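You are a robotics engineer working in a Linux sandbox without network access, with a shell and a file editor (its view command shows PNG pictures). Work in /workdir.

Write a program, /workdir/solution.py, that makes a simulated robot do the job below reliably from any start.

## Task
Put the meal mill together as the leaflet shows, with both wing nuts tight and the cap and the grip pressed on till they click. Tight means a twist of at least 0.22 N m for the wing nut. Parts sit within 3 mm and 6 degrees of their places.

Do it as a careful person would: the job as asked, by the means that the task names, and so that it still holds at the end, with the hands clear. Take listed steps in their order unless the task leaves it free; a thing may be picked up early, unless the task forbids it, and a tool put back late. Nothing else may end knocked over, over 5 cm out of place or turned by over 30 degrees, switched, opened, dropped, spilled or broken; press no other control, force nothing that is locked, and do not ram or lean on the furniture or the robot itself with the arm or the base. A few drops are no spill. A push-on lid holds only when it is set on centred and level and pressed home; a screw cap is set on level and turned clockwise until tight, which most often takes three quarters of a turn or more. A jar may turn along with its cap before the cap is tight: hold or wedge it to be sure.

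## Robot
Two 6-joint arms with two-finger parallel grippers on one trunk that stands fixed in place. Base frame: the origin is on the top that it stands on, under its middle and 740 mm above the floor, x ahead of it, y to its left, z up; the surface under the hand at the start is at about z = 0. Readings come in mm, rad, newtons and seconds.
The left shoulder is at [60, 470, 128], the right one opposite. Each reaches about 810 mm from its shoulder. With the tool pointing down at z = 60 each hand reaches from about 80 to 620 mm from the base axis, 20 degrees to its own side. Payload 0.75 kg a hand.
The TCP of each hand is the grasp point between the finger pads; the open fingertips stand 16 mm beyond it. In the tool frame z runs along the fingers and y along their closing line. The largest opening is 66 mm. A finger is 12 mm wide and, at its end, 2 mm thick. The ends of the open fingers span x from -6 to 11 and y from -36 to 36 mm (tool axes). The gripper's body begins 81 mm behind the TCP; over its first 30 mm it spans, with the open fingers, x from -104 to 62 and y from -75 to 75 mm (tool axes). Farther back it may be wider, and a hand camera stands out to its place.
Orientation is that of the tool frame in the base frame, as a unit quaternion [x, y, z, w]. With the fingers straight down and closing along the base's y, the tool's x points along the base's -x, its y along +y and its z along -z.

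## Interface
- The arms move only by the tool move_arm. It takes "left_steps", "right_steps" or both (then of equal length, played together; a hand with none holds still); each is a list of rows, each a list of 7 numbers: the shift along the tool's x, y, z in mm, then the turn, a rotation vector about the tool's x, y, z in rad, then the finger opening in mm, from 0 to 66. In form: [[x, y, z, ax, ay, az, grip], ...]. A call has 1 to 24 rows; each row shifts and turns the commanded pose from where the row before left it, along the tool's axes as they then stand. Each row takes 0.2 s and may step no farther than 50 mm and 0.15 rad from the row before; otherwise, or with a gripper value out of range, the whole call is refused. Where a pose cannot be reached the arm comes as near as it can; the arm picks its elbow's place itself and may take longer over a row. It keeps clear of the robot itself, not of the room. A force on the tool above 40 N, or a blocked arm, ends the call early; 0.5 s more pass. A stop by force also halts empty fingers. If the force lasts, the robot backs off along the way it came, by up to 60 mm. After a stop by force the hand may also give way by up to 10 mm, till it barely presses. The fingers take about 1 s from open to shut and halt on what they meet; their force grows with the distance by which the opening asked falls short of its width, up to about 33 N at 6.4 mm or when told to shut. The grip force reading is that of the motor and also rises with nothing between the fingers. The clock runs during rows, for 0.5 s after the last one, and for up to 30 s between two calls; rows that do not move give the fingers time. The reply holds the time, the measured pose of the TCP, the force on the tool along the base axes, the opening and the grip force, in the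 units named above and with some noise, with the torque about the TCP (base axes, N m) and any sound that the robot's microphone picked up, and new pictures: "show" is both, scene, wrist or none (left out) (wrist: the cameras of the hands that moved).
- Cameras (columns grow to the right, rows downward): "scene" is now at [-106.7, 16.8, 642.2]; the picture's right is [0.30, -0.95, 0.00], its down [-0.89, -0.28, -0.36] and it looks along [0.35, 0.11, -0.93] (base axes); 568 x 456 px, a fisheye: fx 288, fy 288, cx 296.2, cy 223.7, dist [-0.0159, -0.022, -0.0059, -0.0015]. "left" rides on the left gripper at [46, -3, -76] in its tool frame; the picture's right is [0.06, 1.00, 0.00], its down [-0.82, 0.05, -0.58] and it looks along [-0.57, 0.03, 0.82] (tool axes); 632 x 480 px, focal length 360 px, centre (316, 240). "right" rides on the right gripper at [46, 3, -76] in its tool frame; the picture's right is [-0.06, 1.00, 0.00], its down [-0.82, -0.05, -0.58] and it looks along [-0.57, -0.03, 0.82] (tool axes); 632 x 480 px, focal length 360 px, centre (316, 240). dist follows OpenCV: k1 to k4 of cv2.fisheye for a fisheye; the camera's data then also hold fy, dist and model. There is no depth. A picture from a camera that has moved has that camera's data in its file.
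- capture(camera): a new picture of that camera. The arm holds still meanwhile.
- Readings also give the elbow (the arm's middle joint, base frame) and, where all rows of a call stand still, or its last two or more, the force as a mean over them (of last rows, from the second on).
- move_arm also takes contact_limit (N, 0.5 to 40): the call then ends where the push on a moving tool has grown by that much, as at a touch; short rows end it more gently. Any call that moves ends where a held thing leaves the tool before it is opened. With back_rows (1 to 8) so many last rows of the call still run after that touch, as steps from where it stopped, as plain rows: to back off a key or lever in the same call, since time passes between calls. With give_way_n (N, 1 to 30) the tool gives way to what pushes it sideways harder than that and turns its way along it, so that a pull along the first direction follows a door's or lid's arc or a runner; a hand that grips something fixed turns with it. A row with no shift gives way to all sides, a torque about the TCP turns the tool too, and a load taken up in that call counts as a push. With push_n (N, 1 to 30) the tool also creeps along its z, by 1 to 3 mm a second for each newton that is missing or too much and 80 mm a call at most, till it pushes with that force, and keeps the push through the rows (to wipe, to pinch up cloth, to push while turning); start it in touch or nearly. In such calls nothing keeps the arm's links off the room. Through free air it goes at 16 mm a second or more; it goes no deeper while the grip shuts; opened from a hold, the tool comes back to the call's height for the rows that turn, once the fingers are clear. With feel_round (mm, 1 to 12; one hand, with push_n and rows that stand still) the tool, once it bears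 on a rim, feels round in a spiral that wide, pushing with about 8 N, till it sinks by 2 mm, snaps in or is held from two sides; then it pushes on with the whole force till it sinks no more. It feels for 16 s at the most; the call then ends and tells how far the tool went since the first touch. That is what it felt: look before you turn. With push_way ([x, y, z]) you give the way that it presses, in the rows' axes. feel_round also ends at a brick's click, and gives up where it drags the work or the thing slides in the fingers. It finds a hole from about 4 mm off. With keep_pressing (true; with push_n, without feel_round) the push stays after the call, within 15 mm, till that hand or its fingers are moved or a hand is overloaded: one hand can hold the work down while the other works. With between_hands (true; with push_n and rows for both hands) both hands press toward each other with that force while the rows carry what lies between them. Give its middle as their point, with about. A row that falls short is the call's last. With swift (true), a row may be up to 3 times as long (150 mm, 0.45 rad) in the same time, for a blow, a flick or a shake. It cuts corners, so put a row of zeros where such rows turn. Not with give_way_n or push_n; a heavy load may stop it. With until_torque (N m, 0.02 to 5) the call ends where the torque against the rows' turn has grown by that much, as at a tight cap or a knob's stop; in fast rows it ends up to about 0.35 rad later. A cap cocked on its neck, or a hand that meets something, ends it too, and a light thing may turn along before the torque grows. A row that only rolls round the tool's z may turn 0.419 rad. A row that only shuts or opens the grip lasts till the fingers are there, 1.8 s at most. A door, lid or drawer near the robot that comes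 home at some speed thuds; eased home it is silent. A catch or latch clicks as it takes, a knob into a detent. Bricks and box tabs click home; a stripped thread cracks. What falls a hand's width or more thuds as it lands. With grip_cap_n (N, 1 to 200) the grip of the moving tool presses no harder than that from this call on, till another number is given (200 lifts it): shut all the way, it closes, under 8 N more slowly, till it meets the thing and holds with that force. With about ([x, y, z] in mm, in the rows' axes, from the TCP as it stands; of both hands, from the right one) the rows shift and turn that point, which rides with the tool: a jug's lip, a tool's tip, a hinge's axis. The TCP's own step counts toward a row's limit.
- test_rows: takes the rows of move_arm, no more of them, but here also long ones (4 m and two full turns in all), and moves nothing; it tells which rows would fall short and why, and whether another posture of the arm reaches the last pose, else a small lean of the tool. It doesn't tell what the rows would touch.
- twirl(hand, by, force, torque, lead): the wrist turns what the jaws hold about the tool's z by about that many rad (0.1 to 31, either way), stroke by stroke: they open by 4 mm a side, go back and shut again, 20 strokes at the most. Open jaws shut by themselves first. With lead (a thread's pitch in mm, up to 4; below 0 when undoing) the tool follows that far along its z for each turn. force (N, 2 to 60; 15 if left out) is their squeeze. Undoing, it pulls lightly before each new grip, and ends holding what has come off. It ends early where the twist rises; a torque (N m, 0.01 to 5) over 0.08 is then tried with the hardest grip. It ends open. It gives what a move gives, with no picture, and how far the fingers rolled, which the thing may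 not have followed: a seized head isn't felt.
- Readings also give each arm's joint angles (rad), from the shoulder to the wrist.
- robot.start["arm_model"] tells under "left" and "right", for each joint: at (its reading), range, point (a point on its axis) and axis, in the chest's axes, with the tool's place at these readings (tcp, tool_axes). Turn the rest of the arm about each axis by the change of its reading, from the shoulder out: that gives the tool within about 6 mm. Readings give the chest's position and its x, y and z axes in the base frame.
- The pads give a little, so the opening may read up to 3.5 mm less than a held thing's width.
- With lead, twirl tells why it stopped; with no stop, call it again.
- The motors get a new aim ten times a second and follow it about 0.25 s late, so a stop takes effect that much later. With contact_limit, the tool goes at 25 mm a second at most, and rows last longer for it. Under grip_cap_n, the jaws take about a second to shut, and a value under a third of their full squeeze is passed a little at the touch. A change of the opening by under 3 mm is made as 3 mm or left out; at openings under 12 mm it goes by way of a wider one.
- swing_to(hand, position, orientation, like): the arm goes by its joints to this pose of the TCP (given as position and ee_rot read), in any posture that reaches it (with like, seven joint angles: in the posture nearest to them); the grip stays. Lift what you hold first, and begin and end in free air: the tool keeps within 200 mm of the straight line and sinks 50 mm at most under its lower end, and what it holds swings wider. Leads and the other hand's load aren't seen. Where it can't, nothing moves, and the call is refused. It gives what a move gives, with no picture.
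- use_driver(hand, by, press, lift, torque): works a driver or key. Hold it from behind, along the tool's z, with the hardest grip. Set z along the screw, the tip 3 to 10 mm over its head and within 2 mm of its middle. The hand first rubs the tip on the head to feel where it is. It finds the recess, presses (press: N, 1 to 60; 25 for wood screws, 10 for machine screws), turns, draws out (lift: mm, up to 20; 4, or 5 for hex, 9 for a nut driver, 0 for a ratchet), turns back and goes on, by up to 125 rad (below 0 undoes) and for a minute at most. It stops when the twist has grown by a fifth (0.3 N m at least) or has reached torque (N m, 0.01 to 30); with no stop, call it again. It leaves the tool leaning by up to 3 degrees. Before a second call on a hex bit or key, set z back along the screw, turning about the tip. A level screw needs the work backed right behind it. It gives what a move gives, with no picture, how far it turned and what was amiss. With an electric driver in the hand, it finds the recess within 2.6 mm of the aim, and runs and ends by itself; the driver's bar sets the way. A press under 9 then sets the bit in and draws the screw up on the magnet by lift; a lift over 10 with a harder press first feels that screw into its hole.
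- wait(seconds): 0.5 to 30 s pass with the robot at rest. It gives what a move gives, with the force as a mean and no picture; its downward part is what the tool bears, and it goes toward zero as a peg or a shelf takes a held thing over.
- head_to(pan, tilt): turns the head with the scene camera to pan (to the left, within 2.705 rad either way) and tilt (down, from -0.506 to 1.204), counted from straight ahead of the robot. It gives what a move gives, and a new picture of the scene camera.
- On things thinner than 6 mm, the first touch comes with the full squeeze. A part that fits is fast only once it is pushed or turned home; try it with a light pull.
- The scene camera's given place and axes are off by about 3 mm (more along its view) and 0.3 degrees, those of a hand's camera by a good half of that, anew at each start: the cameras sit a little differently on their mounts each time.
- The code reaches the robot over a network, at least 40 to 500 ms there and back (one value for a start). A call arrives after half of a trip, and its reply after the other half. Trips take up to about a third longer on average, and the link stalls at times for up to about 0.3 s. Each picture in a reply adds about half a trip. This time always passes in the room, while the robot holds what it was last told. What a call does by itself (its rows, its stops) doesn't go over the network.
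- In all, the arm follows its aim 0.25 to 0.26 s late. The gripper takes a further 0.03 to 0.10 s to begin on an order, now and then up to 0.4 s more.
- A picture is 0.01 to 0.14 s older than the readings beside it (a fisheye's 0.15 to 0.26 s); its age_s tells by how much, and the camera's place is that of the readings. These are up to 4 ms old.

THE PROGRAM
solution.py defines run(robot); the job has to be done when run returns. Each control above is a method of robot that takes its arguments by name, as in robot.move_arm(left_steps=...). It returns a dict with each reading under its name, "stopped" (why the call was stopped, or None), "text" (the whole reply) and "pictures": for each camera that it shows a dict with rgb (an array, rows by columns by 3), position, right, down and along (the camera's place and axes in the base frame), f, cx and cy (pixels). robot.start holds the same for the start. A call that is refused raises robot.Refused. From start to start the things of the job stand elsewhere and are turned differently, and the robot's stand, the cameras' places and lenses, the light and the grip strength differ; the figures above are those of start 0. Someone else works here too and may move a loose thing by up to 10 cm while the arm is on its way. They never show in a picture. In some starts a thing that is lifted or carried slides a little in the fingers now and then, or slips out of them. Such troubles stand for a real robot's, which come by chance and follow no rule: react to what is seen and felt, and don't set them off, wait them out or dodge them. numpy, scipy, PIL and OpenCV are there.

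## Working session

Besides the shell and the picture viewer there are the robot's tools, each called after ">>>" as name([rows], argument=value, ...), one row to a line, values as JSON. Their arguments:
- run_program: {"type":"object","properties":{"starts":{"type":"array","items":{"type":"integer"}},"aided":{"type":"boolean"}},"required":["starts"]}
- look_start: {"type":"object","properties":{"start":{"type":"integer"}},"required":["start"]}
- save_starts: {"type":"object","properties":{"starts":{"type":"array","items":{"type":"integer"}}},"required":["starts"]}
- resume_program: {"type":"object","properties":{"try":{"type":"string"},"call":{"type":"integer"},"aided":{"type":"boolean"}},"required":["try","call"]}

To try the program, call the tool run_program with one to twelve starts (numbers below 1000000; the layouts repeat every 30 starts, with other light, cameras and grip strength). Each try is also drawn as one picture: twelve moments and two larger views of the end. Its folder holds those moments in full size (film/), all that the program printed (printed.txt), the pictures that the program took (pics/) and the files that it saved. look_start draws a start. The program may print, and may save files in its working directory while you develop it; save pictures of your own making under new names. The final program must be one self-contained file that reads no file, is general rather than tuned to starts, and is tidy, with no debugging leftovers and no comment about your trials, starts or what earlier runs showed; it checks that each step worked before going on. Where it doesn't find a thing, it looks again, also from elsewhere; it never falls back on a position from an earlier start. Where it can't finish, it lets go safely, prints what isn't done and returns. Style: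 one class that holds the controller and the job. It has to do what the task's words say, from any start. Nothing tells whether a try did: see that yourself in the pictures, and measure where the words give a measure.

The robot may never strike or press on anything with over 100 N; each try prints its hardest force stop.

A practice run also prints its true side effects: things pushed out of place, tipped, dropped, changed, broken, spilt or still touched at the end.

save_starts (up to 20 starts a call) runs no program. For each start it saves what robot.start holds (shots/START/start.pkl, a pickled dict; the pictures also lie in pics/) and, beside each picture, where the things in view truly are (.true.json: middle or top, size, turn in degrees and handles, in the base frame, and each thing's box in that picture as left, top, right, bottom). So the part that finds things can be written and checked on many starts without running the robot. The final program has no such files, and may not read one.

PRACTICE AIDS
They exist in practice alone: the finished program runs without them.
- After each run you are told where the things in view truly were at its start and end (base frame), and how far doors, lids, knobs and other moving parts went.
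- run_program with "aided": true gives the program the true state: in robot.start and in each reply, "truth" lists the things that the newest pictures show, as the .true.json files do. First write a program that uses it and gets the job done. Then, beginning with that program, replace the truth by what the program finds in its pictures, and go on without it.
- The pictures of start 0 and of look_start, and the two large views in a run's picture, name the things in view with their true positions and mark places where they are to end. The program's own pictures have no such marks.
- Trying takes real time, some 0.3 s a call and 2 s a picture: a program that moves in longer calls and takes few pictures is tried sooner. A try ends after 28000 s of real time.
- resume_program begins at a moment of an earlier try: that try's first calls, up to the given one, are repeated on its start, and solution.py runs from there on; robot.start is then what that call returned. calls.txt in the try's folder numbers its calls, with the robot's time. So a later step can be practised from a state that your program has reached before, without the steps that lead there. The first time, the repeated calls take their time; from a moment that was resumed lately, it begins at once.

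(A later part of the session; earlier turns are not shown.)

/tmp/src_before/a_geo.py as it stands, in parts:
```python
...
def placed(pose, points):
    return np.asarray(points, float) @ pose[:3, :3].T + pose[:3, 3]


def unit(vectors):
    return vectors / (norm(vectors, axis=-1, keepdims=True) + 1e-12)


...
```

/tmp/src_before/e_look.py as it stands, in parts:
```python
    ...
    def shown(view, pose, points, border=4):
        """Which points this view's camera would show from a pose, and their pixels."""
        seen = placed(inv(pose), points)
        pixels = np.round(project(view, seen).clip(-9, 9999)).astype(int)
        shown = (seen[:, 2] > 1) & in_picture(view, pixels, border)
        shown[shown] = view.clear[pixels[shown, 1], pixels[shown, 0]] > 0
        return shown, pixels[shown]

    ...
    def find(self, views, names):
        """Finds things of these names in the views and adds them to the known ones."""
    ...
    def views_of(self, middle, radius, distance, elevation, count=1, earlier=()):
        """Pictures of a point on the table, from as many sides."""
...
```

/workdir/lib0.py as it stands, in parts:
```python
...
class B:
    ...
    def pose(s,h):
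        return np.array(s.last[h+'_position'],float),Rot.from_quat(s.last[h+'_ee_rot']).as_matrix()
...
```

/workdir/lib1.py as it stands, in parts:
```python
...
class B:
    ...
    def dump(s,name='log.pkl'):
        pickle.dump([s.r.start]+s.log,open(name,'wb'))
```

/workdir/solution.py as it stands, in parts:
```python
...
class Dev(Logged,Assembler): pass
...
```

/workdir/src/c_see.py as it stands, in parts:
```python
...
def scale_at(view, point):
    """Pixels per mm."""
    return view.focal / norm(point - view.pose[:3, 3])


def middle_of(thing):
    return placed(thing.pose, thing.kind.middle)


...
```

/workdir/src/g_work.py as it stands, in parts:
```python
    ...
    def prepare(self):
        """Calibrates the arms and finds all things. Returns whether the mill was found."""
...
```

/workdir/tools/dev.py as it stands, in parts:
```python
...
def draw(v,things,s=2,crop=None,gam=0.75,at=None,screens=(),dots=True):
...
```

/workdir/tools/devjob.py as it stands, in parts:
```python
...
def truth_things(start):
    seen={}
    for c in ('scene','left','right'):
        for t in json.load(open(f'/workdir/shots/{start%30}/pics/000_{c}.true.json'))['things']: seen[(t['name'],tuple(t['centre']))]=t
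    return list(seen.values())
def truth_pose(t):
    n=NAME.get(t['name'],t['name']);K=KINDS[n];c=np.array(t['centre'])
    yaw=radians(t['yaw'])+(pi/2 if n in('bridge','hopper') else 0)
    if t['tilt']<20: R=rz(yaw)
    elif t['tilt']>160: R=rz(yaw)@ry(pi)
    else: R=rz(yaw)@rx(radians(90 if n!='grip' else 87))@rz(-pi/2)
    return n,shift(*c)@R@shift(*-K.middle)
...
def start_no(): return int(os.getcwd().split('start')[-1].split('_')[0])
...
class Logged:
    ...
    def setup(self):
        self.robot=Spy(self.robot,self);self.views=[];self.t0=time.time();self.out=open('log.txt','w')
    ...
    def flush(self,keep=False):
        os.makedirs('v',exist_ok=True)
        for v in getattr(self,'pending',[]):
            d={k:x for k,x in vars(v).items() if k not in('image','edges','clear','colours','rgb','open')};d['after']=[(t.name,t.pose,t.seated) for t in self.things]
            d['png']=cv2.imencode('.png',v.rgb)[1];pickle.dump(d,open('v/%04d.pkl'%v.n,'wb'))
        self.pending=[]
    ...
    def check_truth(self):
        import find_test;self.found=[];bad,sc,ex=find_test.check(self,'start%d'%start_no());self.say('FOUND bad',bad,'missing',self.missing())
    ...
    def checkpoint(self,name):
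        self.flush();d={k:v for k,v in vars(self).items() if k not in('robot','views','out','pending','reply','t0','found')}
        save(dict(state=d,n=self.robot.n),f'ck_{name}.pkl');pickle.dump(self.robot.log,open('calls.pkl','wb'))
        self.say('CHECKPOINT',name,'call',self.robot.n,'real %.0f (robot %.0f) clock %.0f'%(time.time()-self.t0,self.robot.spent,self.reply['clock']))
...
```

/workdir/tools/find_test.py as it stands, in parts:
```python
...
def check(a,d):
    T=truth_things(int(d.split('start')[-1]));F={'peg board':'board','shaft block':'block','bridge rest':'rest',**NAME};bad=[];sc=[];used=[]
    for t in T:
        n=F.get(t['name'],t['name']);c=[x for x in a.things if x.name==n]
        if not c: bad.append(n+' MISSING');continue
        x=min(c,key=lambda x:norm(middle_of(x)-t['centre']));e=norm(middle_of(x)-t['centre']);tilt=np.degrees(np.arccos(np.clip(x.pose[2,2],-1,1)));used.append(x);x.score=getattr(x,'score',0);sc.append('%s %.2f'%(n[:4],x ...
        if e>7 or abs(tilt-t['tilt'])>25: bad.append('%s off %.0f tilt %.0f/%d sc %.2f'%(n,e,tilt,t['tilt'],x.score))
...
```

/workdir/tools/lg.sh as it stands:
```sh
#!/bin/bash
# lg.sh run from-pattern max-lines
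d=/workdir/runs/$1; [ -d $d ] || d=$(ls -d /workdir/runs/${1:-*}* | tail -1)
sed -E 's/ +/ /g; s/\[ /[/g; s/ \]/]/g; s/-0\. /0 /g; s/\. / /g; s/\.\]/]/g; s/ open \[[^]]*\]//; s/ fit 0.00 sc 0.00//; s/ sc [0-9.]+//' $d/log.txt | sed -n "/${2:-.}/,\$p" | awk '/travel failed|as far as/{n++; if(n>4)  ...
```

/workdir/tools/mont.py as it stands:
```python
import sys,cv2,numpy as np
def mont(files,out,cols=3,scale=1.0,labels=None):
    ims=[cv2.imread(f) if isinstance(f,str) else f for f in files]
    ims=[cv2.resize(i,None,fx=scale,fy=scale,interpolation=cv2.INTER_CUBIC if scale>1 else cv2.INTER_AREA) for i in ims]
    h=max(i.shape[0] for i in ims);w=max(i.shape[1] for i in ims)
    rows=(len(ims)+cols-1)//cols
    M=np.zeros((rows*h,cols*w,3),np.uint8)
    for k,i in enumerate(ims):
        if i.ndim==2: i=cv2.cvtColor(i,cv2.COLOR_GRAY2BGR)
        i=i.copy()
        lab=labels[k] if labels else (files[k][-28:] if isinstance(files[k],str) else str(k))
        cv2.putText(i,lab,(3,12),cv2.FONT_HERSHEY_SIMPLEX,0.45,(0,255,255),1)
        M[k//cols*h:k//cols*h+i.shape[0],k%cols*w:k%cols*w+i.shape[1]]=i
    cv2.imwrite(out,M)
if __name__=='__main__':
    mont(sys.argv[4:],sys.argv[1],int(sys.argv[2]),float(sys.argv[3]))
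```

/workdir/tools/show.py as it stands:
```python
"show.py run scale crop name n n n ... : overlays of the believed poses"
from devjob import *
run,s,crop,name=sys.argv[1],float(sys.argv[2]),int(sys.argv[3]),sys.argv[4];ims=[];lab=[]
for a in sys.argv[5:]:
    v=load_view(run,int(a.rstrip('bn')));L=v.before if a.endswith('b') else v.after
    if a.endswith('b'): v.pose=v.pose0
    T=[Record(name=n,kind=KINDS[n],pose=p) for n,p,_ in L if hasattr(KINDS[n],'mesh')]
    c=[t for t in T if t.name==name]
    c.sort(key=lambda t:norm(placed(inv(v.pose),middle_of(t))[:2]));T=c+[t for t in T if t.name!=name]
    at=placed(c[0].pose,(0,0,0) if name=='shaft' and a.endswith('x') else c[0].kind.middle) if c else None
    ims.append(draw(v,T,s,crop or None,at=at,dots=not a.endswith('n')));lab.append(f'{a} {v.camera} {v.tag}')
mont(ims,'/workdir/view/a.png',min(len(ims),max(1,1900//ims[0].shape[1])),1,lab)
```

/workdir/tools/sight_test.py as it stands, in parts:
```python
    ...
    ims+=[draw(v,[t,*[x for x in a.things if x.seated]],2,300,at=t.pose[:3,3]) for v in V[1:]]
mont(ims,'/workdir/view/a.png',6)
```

```bash
cd /workdir && tools/lg.sh 029_start4 "STAGE 5" 400 | grep -v -E "pre-grasp| grasp|hold moved 0" | cut -c1-135 | head -90
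```

```text
STAGE 5 hopper
 363 inspect hopper d=[-1.5 -0.1 -0.8] r=[0 0 -63.5] fit 0.72 [363]
 plan hopper left pitch 0 final True moves 1 drop 0 to [0 0 0] 0.1s
 371 in hand d=[0.6 2.9 -2.3] r=[1.7 -0.7 1.5] fit 0.55 [371]
 views [(14, 50), (72, 43)] shaft lean [-0.3 0.1] yaw 0 trim [0.1 -0.2 -0.6]
 377 entry d=[-3.8 -1.5 -7.1] r=[0.7 1.2 0.1] fit 0.56 [375, 377]
 views [(13, 49), (103, 30), (28, 18)] shaft lean [-0.1 0.1] yaw 3 trim [0.8 -0.7 0.7]
 383 sighted d=[-0.8 0.1 -4] r=[0.7 0.4 3] fit 0.56 [379, 381, 383]
 385 settled 0.35 d=[-0.3 -0.6 -0.4] r=[-0.1 0.1 -0.3] fit 0.56 
 views [(9, 49), (72, 18), (133, 30)] shaft lean [-0.1 0.1] yaw 2 trim [0.8 -1.5 0.4]
 390 sighted d=[1.7 0.5 -2.2] r=[-0.3 -0.5 -0.8] fit 0.47 [386, 388, 390]
 391 settled 0.26 d=[-0.2 0.1 -0.4] r=[0.2 0.1 0.1] fit 0.47 
 395 hold moved 2.6 d=[0.5 -0.3 -0.6] r=[-0.1 -0.1 3.1] fit 0.50 [395]
 395 gate 50/0 short -0.1 d=[-0.2 0.1 -9.1] r=[0.2 0 -0.1] fit 0.50 
 401 hold moved 1.0 d=[0.4 -0.7 -0.7] r=[-0.4 0 -0.3] fit 0.45 [401]
 401 gate 10/0 short 1.3 d=[0.4 0.2 -7.7] r=[0.1 -0.1 -0.3] fit 0.45 
 402 seat d=[0.8 -0.6 -0.2] r=[-0.1 -0.2 -0.3] fit 0.45 
 views [(11, 48), (132, 42)] shaft lean [-0.1 -0] yaw 4 trim [-0.1 0.1 1.1]
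 407 let go d=[0.6 0.2 -0.7] r=[0 -0.1 0.8] fit 0.72 [405, 407]
 TRUE mill shaft [340 -30 150] y-178 t0 ; hopper [340 -30 132] y-26 t0
CHECKPOINT 6 call 407 real 903 (robot 720) clock 952
STAGE 6 spacer
 410 inspect spacer NO spacer d=[0 0 -0] r=[0 0 -0] fit 0.40 [410]
 412 inspect spacer d=[-1.3 1 -0] r=[0 0 4.6] fit 0.87 [412]
 plan spacer left pitch -12 final True moves 1 drop 0 to [0 0 0] 0.6s
 420 in hand d=[-0.4 0.2 -1.7] r=[-0.2 -0.2 0.2] fit 0.73 [420]
 views [(-177, 67), (118, 9), (28, 8)] shaft lean [-0.1 0] yaw 4 trim [-0.1 2 0.4]
 430 sighted d=[-0.5 -2.4 1.3] r=[0.2 -0.1 -0.1] fit 0.67 [425, 427, 430]
 432 settled 0.32 d=[-0.3 -0.1 -0.1] r=[0 -0.1 -0.1] fit 0.67 
 436 gate 44/0 short 6.5 d=[0.4 -0.4 -2.5] r=[-1.1 -0.2 -0] fit 0.68 
 440 gate 44/1 short 1.8 d=[0.2 -0.7 -7.2] r=[-0.6 0.2 0.1] fit 0.57 
 444 seat d=[-0.5 -1 -2.1] r=[-0.5 0.4 0] fit 0.57 
 views [(-172, 66), (28, 8)] shaft lean [0 0.1] yaw 4 trim [0.4 1.1 0.6]
 449 let go d=[-0.7 1.1 -1.3] r=[0 -0.1 0.4] fit 0.44 [447, 449]
 TRUE mill shaft [340 -30 150] y-178 t0 ; spacer [340 44 83] y80 t0
CHECKPOINT 7 call 449 real 988 (robot 798) clock 1046
STAGE 7 spacer
 SEARCH spacer False
 got [('spacer', array([313., 145., 9]), 0.29)] missing []
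 462 inspect spacer NO spacer d=[0 0 -0] r=[0 0 0] fit 0.31 [460, 462]
 SEARCH spacer True
 got [('spacer', array([312., 170., 9]), 0.29)] missing []
 503 inspect spacer NO spacer d=[0 0 -0] r=[0 0 0] fit 0.58 [500, 503]
 SEARCH spacer False
 got [] missing ['spacer']
 SEARCH spacer True
 got [('spacer', array([613., -413., 9]), 0.25)] missing []
 548 inspect spacer NO spacer d=[0 0 0] r=[0 0 -0] fit 0.31 [546, 548]
 SEARCH spacer False
 got [] missing ['spacer']
 SEARCH spacer True
 got [('spacer', array([259., 232., 9]), 0.26)] missing []
FAILED 7 spacer
CHECKPOINT end call 592 real 1238 (robot 1035) clock 1443
```

```bash
cd /workdir && python tools/show.py 029_start4 1 470 hopper 363 371 375 377 381 383 405 407; cp view/a.png view/b.png; python tools/show.py 029_start4 3 380 spacer 410n 410b 460n 500n 503n; python - <<'E'
import sys;sys.path[:0]=['/workdir/tools','/workdir']
from devjob import *
for s in (4,0):
  for t in truth_things(s):
    if t['name'] in('spacer','hopper','peg board','bridge','bush'): print(s,t['name'],t['centre'],t['tilt'],t['yaw'])
E
python tools/show.py 029_start4 3 380 spacer 410b 410n; cp view/a.png view/c.png
```

```text
4 hopper [401.0, 211.0, 33.0] 0 -84.0
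4 spacer [186.0, 219.0, 10.0] 0 -103.0
4 spacer [280.0, 232.0, 8.0] 90 -173.0
4 bridge [369.0, -258.0, 17.0] 0 -128.0
4 bush [541.0, -22.0, 11.0] 0 10.0
0 hopper [395.0, 190.0, 33.0] 0 -90.0
0 spacer [325.0, 68.0, 10.0] 0 69.0
0 spacer [267.0, 361.0, 22.0] 0 140.0
0 bridge [547.0, -212.0, 17.0] 0 -71.0
0 bush [209.0, 371.0, 23.0] 0 -16.0
```

View /workdir/view/b.png

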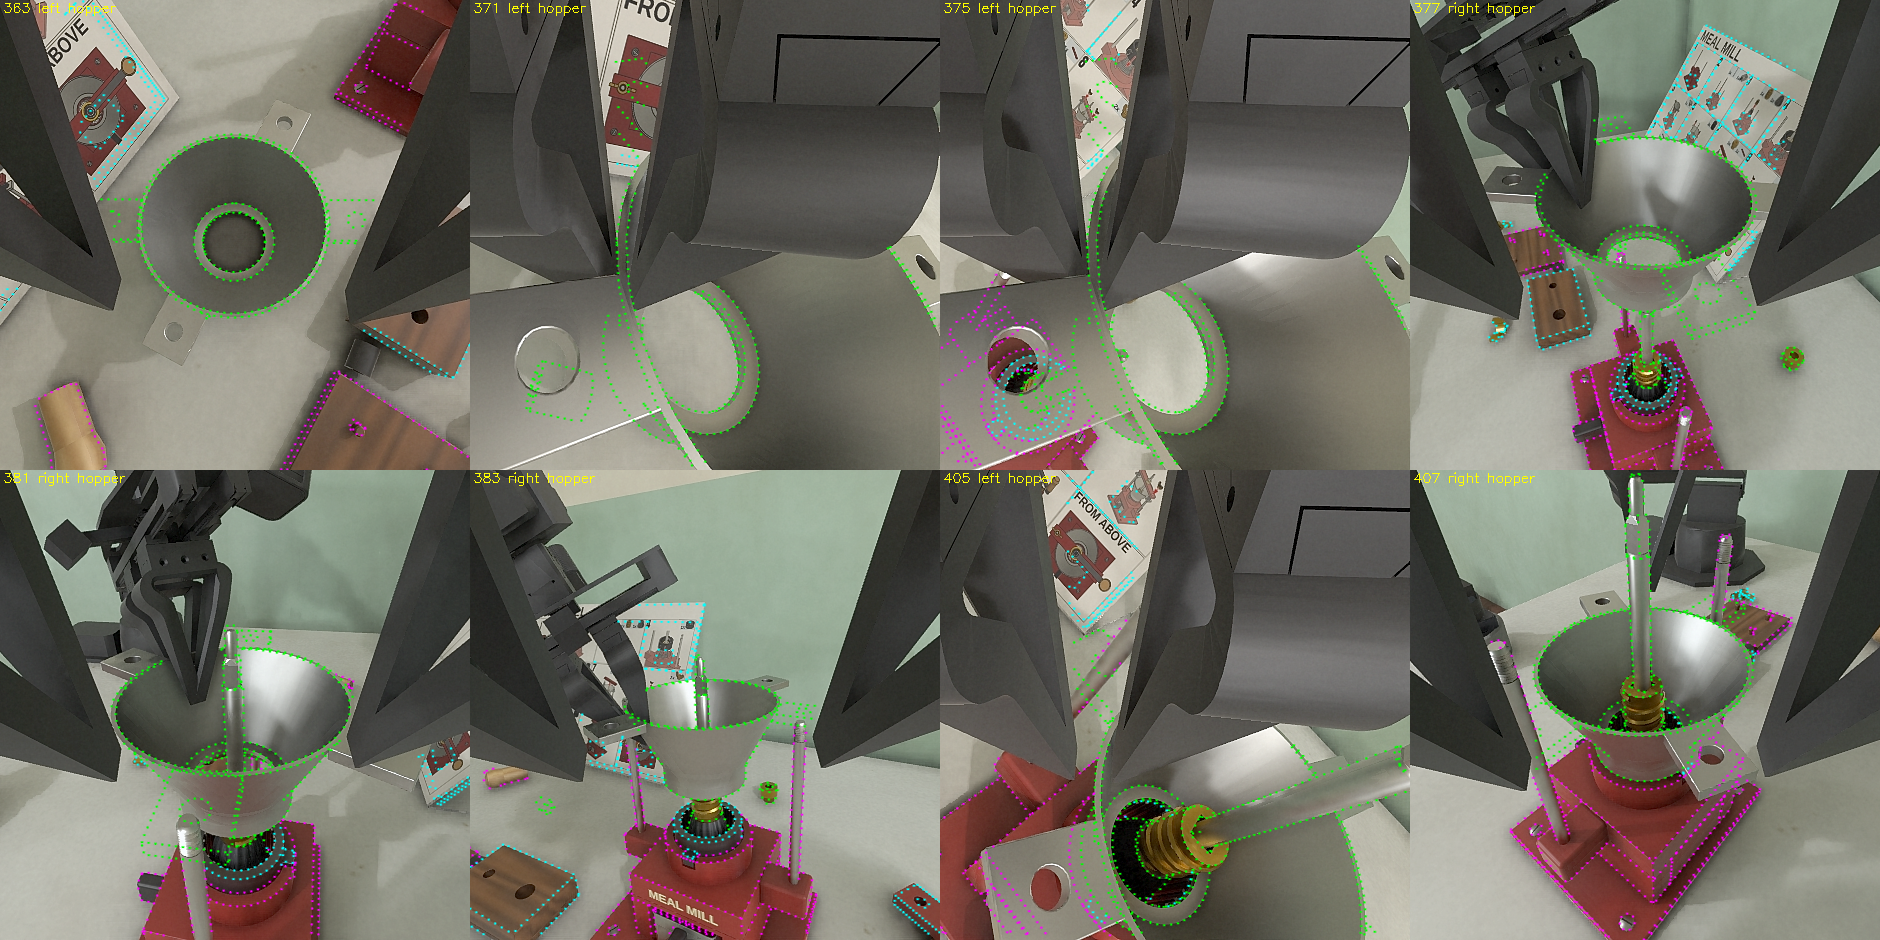

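View /workdir/view/c.png

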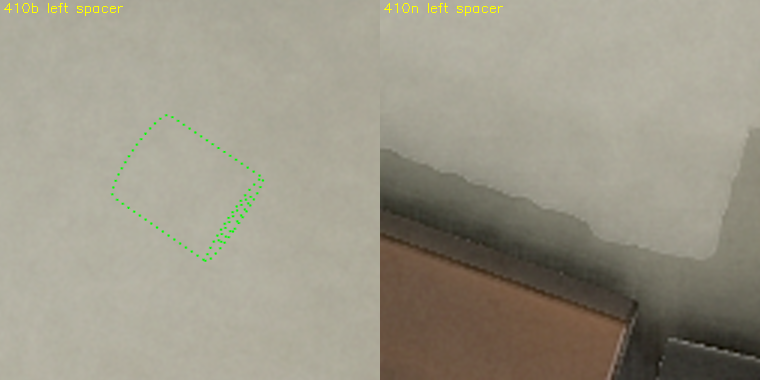

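```bash
cd /workdir && cat tools/find_test.py; V=1 python tools/find_test.py 029_start0 2>&1 | tail -32 | cut -c1-150; du -sh runs; df -h /workdir | tail -1; ls runs | tr '\n' ' '
```

```text
from devjob import *
ALL=['block','board']+[s.name for s in STAGES]
def setup(d):
    a=Assembler.__new__(Assembler);vars(a).update(load(d+'/ck_0.pkl')['state'])
    V=[load_view(d,n) for n in a.views_n]
    for v,p in zip(V,a.view_poses): v.pose=p
    a.things=[t for t in a.things if t.name in('mill','leaflet','tin')];a.misses=[];return a,V
def check(a,d):
    T=truth_things(int(d.split('start')[-1]));F={'peg board':'board','shaft block':'block','bridge rest':'rest',**NAME};bad=[];sc=[];used=[]
    for t in T:
        n=F.get(t['name'],t['name']);c=[x for x in a.things if x.name==n]
        if not c: bad.append(n+' MISSING');continue
        x=min(c,key=lambda x:norm(middle_of(x)-t['centre']));e=norm(middle_of(x)-t['centre']);tilt=np.degrees(np.arccos(np.clip(x.pose[2,2],-1,1)));used.append(x);x.score=getattr(x,'score',0);sc.append('%s %.2f'%(n[:4],x.score))
        if e>7 or abs(tilt-t['tilt'])>25: bad.append('%s off %.0f tilt %.0f/%d sc %.2f'%(n,e,tilt,t['tilt'],x.score))
    return bad,sc,['%s %s %.2f'%(x.name,middle_of(x).round(),getattr(x,'score',0)) for x in a.things[3:] if not any(x is u for u in used)]
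if __name__=='__main__':
    for d in [d for p in sys.argv[1:] for d in sorted(glob.glob('/workdir/runs/%s*'%p))]:
        a,V=setup(d);t=time.time();a.find(V,ALL);bad,sc,ex=check(a,d);print(d[-11:],'%.0fs'%(time.time()-t),'BAD',bad,'EXTRA',ex)
        if os.environ.get('V'): print('   ',' '.join(sc))
/029_start0 18s BAD ['spacer off 298 tilt 0/0 sc 0.51', 'bridge off 13 tilt 0/0 sc 0.70', 'bush off 13 tilt 0/0 sc 0.51'] EXTRA ['board [243. 328.  10
    pan 0.55 shaf 0.53 cone 0.66 ring 0.49 worm 0.79 hopp 0.39 spac 0.51 spac 0.51 brid 0.70 bush 0.51 sett 0.86 cran 0.41 wing 0.65 wing 0.73 grip 0.
3.6G	runs
/dev/vda        252G  5.2G   77G   7% /
003_start2 004_start2 005_start2 006_start2 007_start2 008_start12 008_start2 008_start7 009_start2 010_start2 011_start20 011_start5 012_start20 012_start5 013_start0 014_start0 015_start0 016_start0 017_start0 018_start2 019_start2 020_start0 021_start0 022_start0 023_start0 024_start0 025_start1 025_start15 025_start3 025_start7 026_start0 027_start0 028_start0 028_start1 028_start2 029_start0 029_start1 029_start13 029_start2 029_start4 029_start7 
```

```bash
cd /workdir && cat > tools/fshow.py <<'E'
"fshow.py run x y : the survey views that show a spot best, with what was found"
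from find_test import *
d='/workdir/runs/'+sys.argv[1];p=np.array([float(sys.argv[2]),float(sys.argv[3]),10.]);a,V=setup(d);a.find(V,ALL)
print(check(a,d)[::2]);print([(t.name,middle_of(t).round(),round(t.score,2),round(np.degrees(np.arctan2(*t.pose[1::-1,0])))) for t in a.things if t.name in('board','block','bridge','spacer')])
V=[v for v in V if a.shown(v,v.pose,p[None],30)[0][0]];V.sort(key=lambda v:-scale_at(v,p)*unit(v.pose[:3,3]-p)[2])
T=[t for t in a.things if t.name not in('leaflet','tin')]
ims=[draw(v,T,2.5,460,at=p,dots=k) for k in (True,False) for v in V[:4]];mont(ims,'/workdir/view/a.png',4,1,[str(v.n) for v in V[:4]]*2)
E
python tools/fshow.py 029_start0 250 350; python - <<'E'
import sys;sys.path[:0]=['/workdir/tools','/workdir']
from devjob import *
for s in range(30):
    T=truth_things(s);g=lambda n:[t for t in T if t['name']==n]
    b=g('peg board');k=g('shaft block')
    print(s,[(t['centre'][:2],t['yaw']) for t in b+k],[(t['name'],t['centre'],t['tilt']) for t in T if t['foot_top_z'][0]>1 and t['name'] not in('bridge','mill shaft') or t['name']=='spacer' and t['tilt']>20])
E
```

```text
(['spacer off 298 tilt 0/0 sc 0.51', 'bridge off 13 tilt 0/0 sc 0.70', 'bush off 13 tilt 0/0 sc 0.51'], ['board [243. 328.  10.] 0.72', 'block [124.  75.  13.] 0.67', 'spacer [204. -94.   9.] 0.20'])
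[('board', array([243., 328.,  10.]), np.float32(0.72), 86), ('block', array([124.,  75.,  13.]), np.float32(0.67), 25), ('bridge', array([ 549., -208.,    5.]), np.float32(0.7), 19), ('spacer', array([325.,  69.,  10.]), np.float32(0.51), 0), ('spacer', array([204., -94.,   9.]), np.float32(0.2), 78)]
0 [] [('spacer', [267.0, 361.0, 22.0], 0), ('bush', [209.0, 371.0, 23.0], 0)]
1 [([255.0, 400.0], -90.0)] []
2 [] []
3 [] []
4 [] [('spacer', [280.0, 232.0, 8.0], 90)]
5 [] []
6 [] []
7 [] []
8 [] []
9 [] [('wing nut', [133.0, 251.0, 20.0], 90)]
10 [] []
11 [] []
12 [] [('bush', [172.0, 272.0, 23.0], 0)]
13 [] [('wing nut', [273.0, 83.0, 16.0], 90)]
14 [] []
15 [([236.0, 267.0], -81.0)] []
16 [] []
17 [] []
18 [] [('spacer', [268.0, 319.0, 8.0], 90)]
19 [] []
20 [] []
21 [] []
22 [([255.0, 500.0], -90.0)] []
23 [] []
24 [] [('spacer', [282.0, 227.0, 8.0], 90)]
25 [] []
26 [] []
27 [] [('spacer', [208.0, 373.0, 8.0], 90)]
28 [] [('spacer', [235.0, 363.0, 22.0], 0), ('wing nut', [272.0, 29.0, 16.0], 90)]
29 [] []
```

View /workdir/view/a.png

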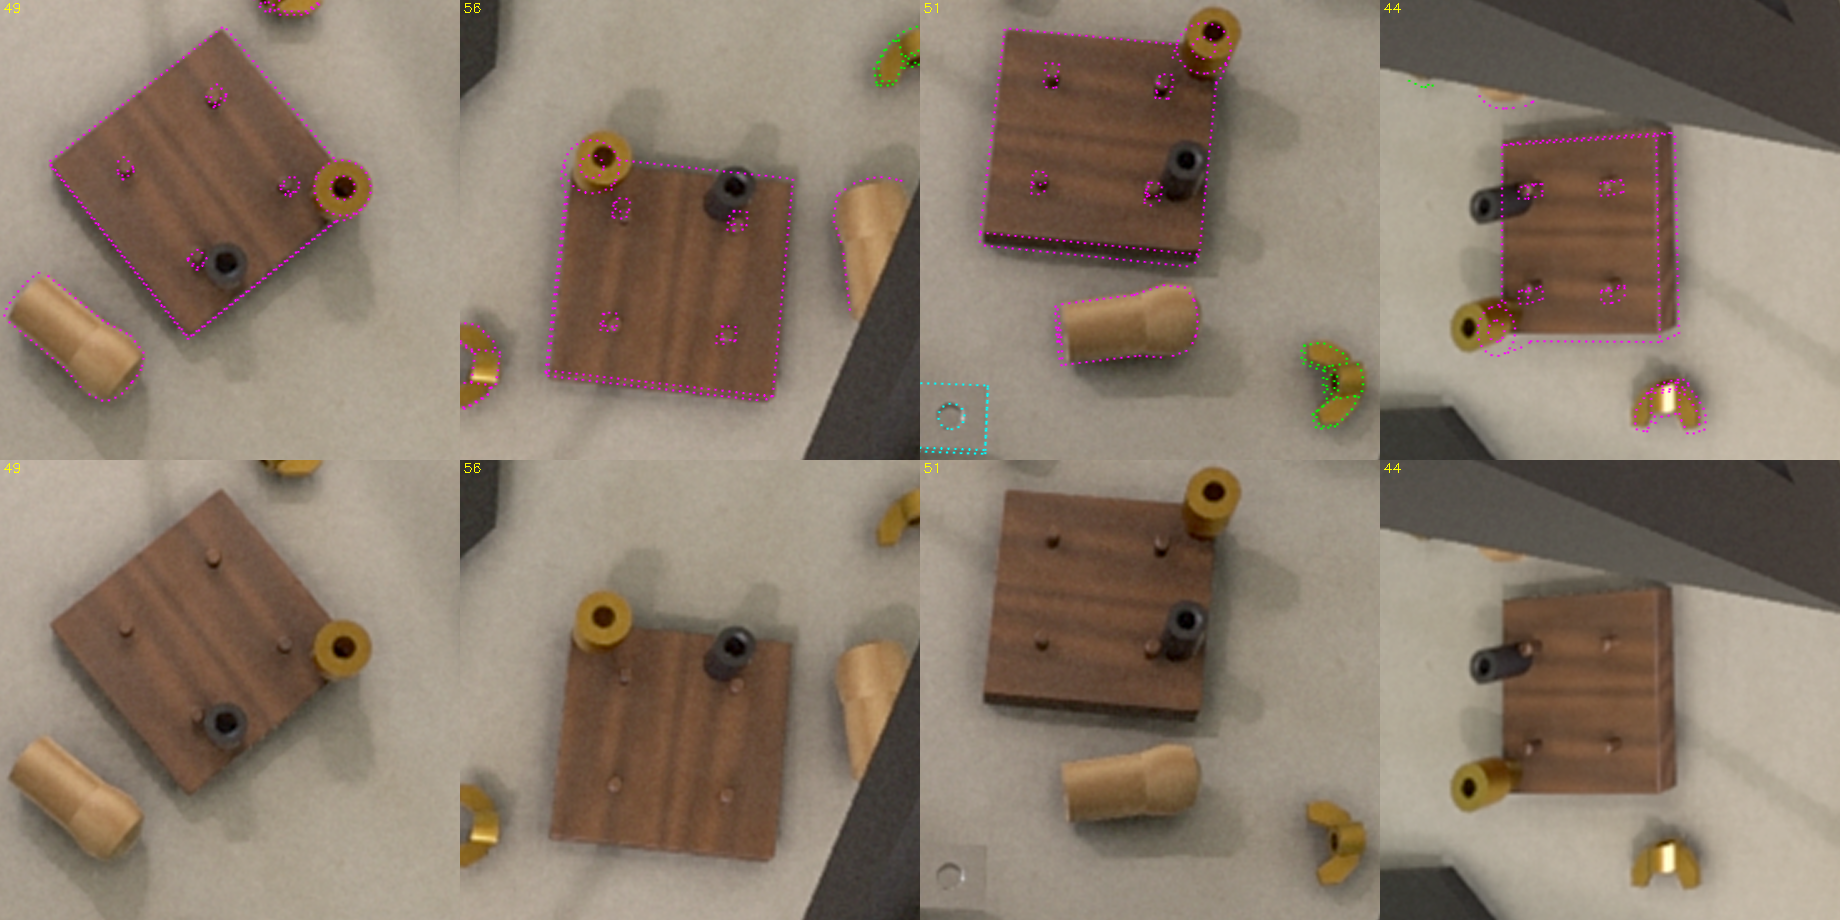

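```bash
cd /workdir && for s in 0 1 4 7 13; do echo == $s; tools/lg.sh 029_start$s "STAGE 0" 400 | sed '/STAGE 1 /,$d' | grep -E "let go|TRUE|thud|left the|seat|NO|got" | cut -c1-120; done; tools/lg.sh 029_start0 "STAGE 2" 400 | grep -E "STAGE|let go|thud|left the|NO|got|short [0-9]{2}|gate [0-9]+/1|plan" | cut -c1-120 | head -50; cat start0/pics/000_scene.json | head -c 600
```

```text
== 0
 [91 move_arm] stopped in row 6 (right hand): the held thing left the tool; the commanded pose is now the measured one 
 got [('pan', array([179., -169., 17]), 0.54)] missing []
 135 seat d=[1.4 0.3 -2.6] r=[0.2 0.3 -0] fit 0.60 
 138 let go d=[3 -0.6 0] r=[0 0 0.1] fit 0.78 [138]
 143 seat d=[2.9 -0.6 0] r=[-0.2 0.1 -0] fit 0.78 
 146 let go d=[2.9 -0.5 0] r=[0 0 -0.3] fit 0.82 [146]
 151 seat d=[3 -0.1 0] r=[0 0 0] fit 0.82 
 154 let go d=[3 -0.6 0] r=[0 0 -0.1] fit 0.84 [154]
 TRUE meal pan [220 -32 52] y-90 t2 ; mill shaft [110 101 104] y-65 t0
 203 seat d=[-4.9 1.2 1.3] r=[0 0.4 0] fit 0.72 
 206 let go d=[-2.6 0.5 -0.2] r=[0 -0.1 -0] fit 0.66 [206]
 211 seat d=[-2.6 1.4 -0.1] r=[0.1 -0.1 0] fit 0.66 
 214 let go d=[-2.3 0.4 -0.1] r=[0 -0.1 -0.8] fit 0.61 [214]
 220 seat d=[-1.9 0.6 -0.2] r=[-0.2 -0.1 -0] fit 0.61 
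 223 let go d=[-2.1 0.2 -0.1] r=[0 -0.1 -0.3] fit 0.65 [223]
 TRUE meal pan [318 -29 25] y-90 t0 ; mill shaft [110 101 104] y-65 t0
== 1
 147 seat d=[1 -0.2 -0.3] r=[0 0.2 0.1] fit 0.55 
 150 let go d=[2.5 -0.8 -0] r=[0 0 0.2] fit 0.76 [150]
 156 seat d=[3.2 -0.6 0.7] r=[-0.3 0 -0.2] fit 0.76 
 159 let go d=[2.7 -0.3 -0] r=[0 0 -0.4] fit 0.75 [159]
 165 seat d=[3.1 1.3 0.2] r=[0.1 0 -0.1] fit 0.75 
 168 let go d=[2.9 0.7 -0] r=[0 0 -0.3] fit 0.77 [168]
 TRUE meal pan [217 66 47] y-89 t1 ; mill shaft [283 270 104] y-93 t0
 220 seat d=[0.6 0.1 -1.6] r=[0.3 0.5 0.3] fit 0.59 
 223 let go d=[-2.1 -0.8 -0] r=[0 0 0.1] fit 0.63 [223]
 TRUE meal pan [322 68 25] y-90 t0 ; mill shaft [283 270 104] y-93 t0
== 4
 135 seat d=[-4.4 -0.7 0.1] r=[-0.2 -0.1 -0.1] fit 0.59 
 138 let go d=[-2.4 0.2 0] r=[0 0 0.6] fit 0.82 [138]
 143 seat d=[-2.3 0.9 0.6] r=[-0.1 0.2 0.1] fit 0.82 
 146 let go d=[-1.8 1.6 0] r=[0 0 0.2] fit 0.74 [146]
 TRUE meal pan [317 -29 25] y-90 t0 ; mill shaft [267 189 104] y-90 t0
== 7
 151 seat d=[1.3 0.3 0.3] r=[0.1 0.1 0.1] fit 0.52 
 154 let go d=[1.8 0.3 -0] r=[0 0 -0.2] fit 0.77 [154]
 TRUE meal pan [321 -29 25] y-90 t0 ; mill shaft [247 181 104] y-85 t0
== 13
 152 seat d=[0.5 1.1 0.2] r=[0.3 0.1 -0.1] fit 0.54 
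 155 let go d=[1.7 0 -0] r=[0 0 -0.1] fit 0.80 [155]
 TRUE meal pan [321 70 25] y-90 t0 ; mill shaft [255 280 104] y-68 t0
STAGE 2 cone burr
 plan cone burr right pitch -50 final True moves 1 drop 3 to [0 0 0] 0.9s
 303 gate 138/1 short 2.9 d=[0.7 -0.3 -6.1] r=[0.5 -0.2 -0.4] fit 0.69 
 307 gate 68/0 short 61.5 d=[0.6 -1 52.5] r=[0.5 -0.1 -0.3] fit 0.65 
 311 gate 68/1 short 55.0 d=[1 -0.5 46] r=[0.7 -0.4 -0.3] fit 0.59 
 338 let go d=[0.8 0 -0.3] r=[-0.2 -1.4 -2.9] fit 0.63 [336, 338]
STAGE 3 worm
 plan worm right pitch 40 final True moves 1 drop 0 to [0 0 -0] 1.5s
 389 gate 34/1 short 0.9 d=[-1 -1 -8.1] r=[0.4 -0.1 0.3] fit 0.64 
 395 let go d=[0 -0.3 -0.7] r=[-0.1 0 2.2] fit 0.70 [393, 395]
STAGE 4 ring burr
 plan ring burr right pitch 54 final True moves 1 drop 6 to [0 0 0] 1.2s
 426 gate 15/1 short 0.9 d=[-0.1 0 -8.1] r=[-0.2 0 -0.2] fit 0.42 
 430 let go d=[0 0 -0.8] r=[0 -0.5 -2.2] fit 0.86 [430]
STAGE 5 hopper
 plan hopper left pitch 0 final True moves 1 drop 0 to [0 0 0] 0.1s
 477 let go d=[-0.8 0.2 -1.2] r=[0 0.1 -0.3] fit 0.84 [475, 477]
STAGE 6 spacer
 plan spacer left pitch -33 final True moves 1 drop 0 to [0 0 0] 0.6s
 513 let go d=[-0.5 0.2 -1.2] r=[0 0.2 1] fit 0.77 [511, 513]
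STAGE 7 spacer
 518 inspect spacer NO spacer d=[0 0 -0] r=[0 0 -0] fit 0.37 [518]
 got [] missing ['spacer']
 got [('spacer', array([263., 364., 10]), 0.5)] missing []
 560 inspect spacer NO cap d=[5.1 -1.2 0] r=[0 0 0.5] fit 0.83 [560]
 568 inspect spacer NO spacer d=[0 0 0] r=[0 0 0] fit 0.55 [564, 568]
 got [('spacer', array([156., -292., 9]), 0.46)] missing []
 plan spacer right pitch 0 final True moves 1 drop 0 to [0 0 0] 1.1s
 616 gate 44/1 short 7.0 d=[0.2 0 -2] r=[0.7 -0.4 -0.1] fit 0.47 
 635 gate 44/1 short 6.3 d=[-1.1 -1 -2.7] r=[0.2 -0.2 -0.1] fit 0.46 
 665 gate 44/1 short 6.6 d=[0.1 0.6 -2.4] r=[0.7 -0.5 0.2] fit 0.46 
 682 gate 44/1 short 7.5 d=[-0.1 -1.3 -1.5] r=[0.8 -0.5 -0.4] fit 0.45 
 plan spacer right pitch 47 final True moves 1 drop 2 to [0 0 0] 0.4s
 729 gate 44/1 short 9.8 d=[0.7 0.6 0.8] r=[0.7 -0.2 -0.4] fit 0.41 
 765 gate 44/1 short 8.6 d=[2.1 0.8 -0.4] r=[1 -0.4 -0.7] fit 0.44 
 786 gate 44/1 short 6.9 d=[0.8 -0.2 -2.1] r=[1.1 -0.4 -0.5] fit 0.40 
 810 gate 44/1 short 9.9 d=[1.2 0.1 0.9] r=[0.7 -0.4 -0.3] fit 0.40 
 825 inspect spacer NO spacer d=[0 0 -0] r=[0 0 0] fit 0.42 [825]
 got [('spacer', array([182., -336., 9]), 0.65)] missing []
 plan spacer NONE 3.8s
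 870 inspect spacer NO spacer d=[0 0 0] r=[0 0 -0] fit 0.32 [866, 870]
 got [('spacer', array([182., -336., 9]), 0.49)] missing []
 plan spacer right pitch 50 final True moves 1 drop 2 to [0 0 0] 0.4s
 920 gate 44/0 short 10.2 d=[0.4 0 1.2] r=[1.1 0.4 -0.3] fit 0.58 
 924 gate 44/1 short 7.7 d=[0.7 -1.5 -1.3] r=[0.9 0 -0.6] fit 0.63 
 950 gate 44/1 short 7.8 d=[-0.5 0.4 -1.2] r=[1.2 -0.3 -0.1] fit 0.63 
 971 gate 44/1 short 5.0 d=[0.2 0.3 -4] r=[0.8 0.1 -0.3] fit 0.72 
 988 gate 44/1 short 7.8 d=[-0.7 0.8 -1.2] r=[1.1 -0.1 -0.2] fit 0.64 
 plan spacer right pitch -40 final True moves 1 drop 2 to [0 0 0] 0.3s
 1040 gate 44/0 short 14.6 d=[-0.1 0.5 5.6] r=[0.6 -0.1 0.1] fit 0.51 
{"position": [-106.7, 16.8, 642.2], "right": [0.3017, -0.9534, 0.0], "down": [-0.8886, -0.2812, -0.3624], "along": [0.3455, 0.1093, -0.932], "f": 288.0, "cx": 296.2, "cy": 223.7, "fy": 288.0, "dist": [-0.0159, -0.022, -0.0059, -0.0015], "model": "fisheye", "age_s": 0.24}
```

View /workdir/start0/pics/000_scene.png

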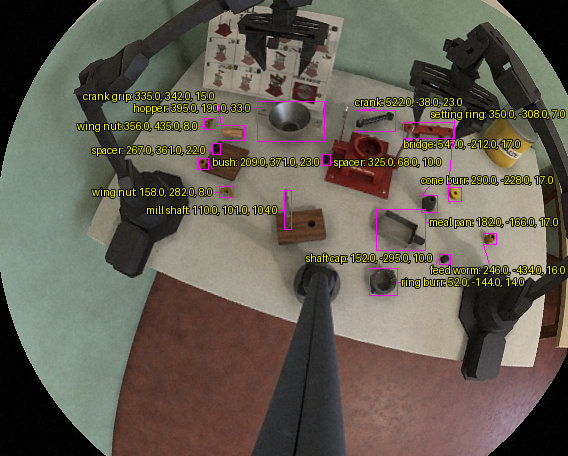

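```bash
cd /workdir && cat > ex/collect.py <<'E'
a=Dev(robot);a.setup();a.tag='prepare';a.prepare();a.check_truth();a.checkpoint('found');a.checkpoint(0)
book=[]
T=[truth_pose(t) for t in truth_things(start_no()) if t['name'] not in('peg board','shaft block','bridge rest')]
for n,P in sorted(T,key=lambda x:x[1][1,3]):
    if n=='shaft': continue
    k=KINDS[n];m=placed(P,k.middle)+np.append(a.random.normal(size=2)*2,0);a.tag=n
    shot=m,k.radius+12,130+k.radius*1.3
    V=a.views_of(*shot,75);V=a.views_of(*shot,45,1,V)
    book.append((n,P,m,[v.n for v in V]));a.say(n,[round(float(np.degrees(np.arcsin(-v.pose[2,2])))) for v in V]);a.flush()
    pickle.dump(book,open('book.pkl','wb'))
a.checkpoint('end')
E
echo '{"raw":"ex/collect.py"}' > cfg.json; cat tools/dev.py | head -30
```

```text
"""dev helpers: load the pieces in src/ as one namespace, draw overlays, fit dimensions"""
import sys,glob,pickle,os,time,json,linecache
sys.path[:0]=['/workdir','/workdir/tools']
SOURCE=''.join(open(_f).read() for _f in sorted(glob.glob('/workdir/src/[a-z]_*.py')))
linecache.cache['full.py']=(len(SOURCE),None,SOURCE.splitlines(True),'full.py')
exec(compile(SOURCE,'full.py','exec'))
from mont import mont
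np.set_printoptions(precision=2,suppress=True,linewidth=200)
def cam_pose(p):
    T=shift(*p['position']);T[:3,:3]=Rotation.from_matrix(np.array([p['right'],p['down'],p['along']]).T).as_matrix();return T
def read_pose(r,h):
    T=shift(*r[h+'_position']);T[:3,:3]=Rotation.from_quat(r[h+'_ee_rot']).as_matrix();return T
def raw_view(p,pose=None,screens=()):
    image=cv2.GaussianBlur(p['rgb'].astype(np.float32),(0,0),0.7)
    return Record(image=image,rgb=p['rgb'],focal=p['f'],centre=np.array([p['cx'],p['cy']])-0.5,dist=p.get('dist'),pose=cam_pose(p) if pose is None else pose,screens=list(screens),edges=edge_map(image),clear=np.ones(image.shape[:2],np.float32))
def draw(v,things,s=2,crop=None,gam=0.75,at=None,screens=(),dots=True):
    src=getattr(v,'rgb',None);src=v.image if src is None else src
    im=cv2.resize((255*(src[:,:,::-1]/255)**gam).astype(np.uint8),None,fx=s,fy=s,interpolation=cv2.INTER_CUBIC);allu=[]
    F=[(t,facing(t.kind.mesh,inv(v.pose)@t.pose)) for t in (*things,*screens)]
    for k,t in enumerate(things):
        u=outline(v,t.kind.mesh,t.pose,[*v.screens,*(f for a,f in F if a is not t)],spacing=7/s).pixels;allu.append(u)
        if dots:
            for x,y in (u+0.5)*s-0.5: cv2.circle(im,(int(x*16),int(y*16)),9,[(0,255,0),(255,0,255),(255,255,0)][k%3],-1,cv2.LINE_AA,4)
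    if crop:
        cw,ch=(crop,crop) if np.isscalar(crop) else crop
        u=pixels_of(v,np.array([at])) if at is not None else allu[0] if allu and len(allu[0]) else np.array([[316,240]])
        c=((u.min(0)+u.max(0))/2*s).astype(int);x0=int(np.clip(c[0]-cw//2,0,max(0,im.shape[1]-cw)));y0=int(np.clip(c[1]-ch//2,0,max(0,im.shape[0]-ch)));im=im[y0:y0+ch,x0:x0+cw]
    return np.ascontiguousarray(im if v.dist is not None else im[::-1,::-1])
def dimfit(make,d,views,poses,fixed=(),reaches=(4,3,2,2,1.5),prior=2.0,sig=(3,3,3,.02,.02,.02),verbose=True,poses0=None):
    "each view has its own world pose of the thing, with a prior sig in the thing's axes"
```

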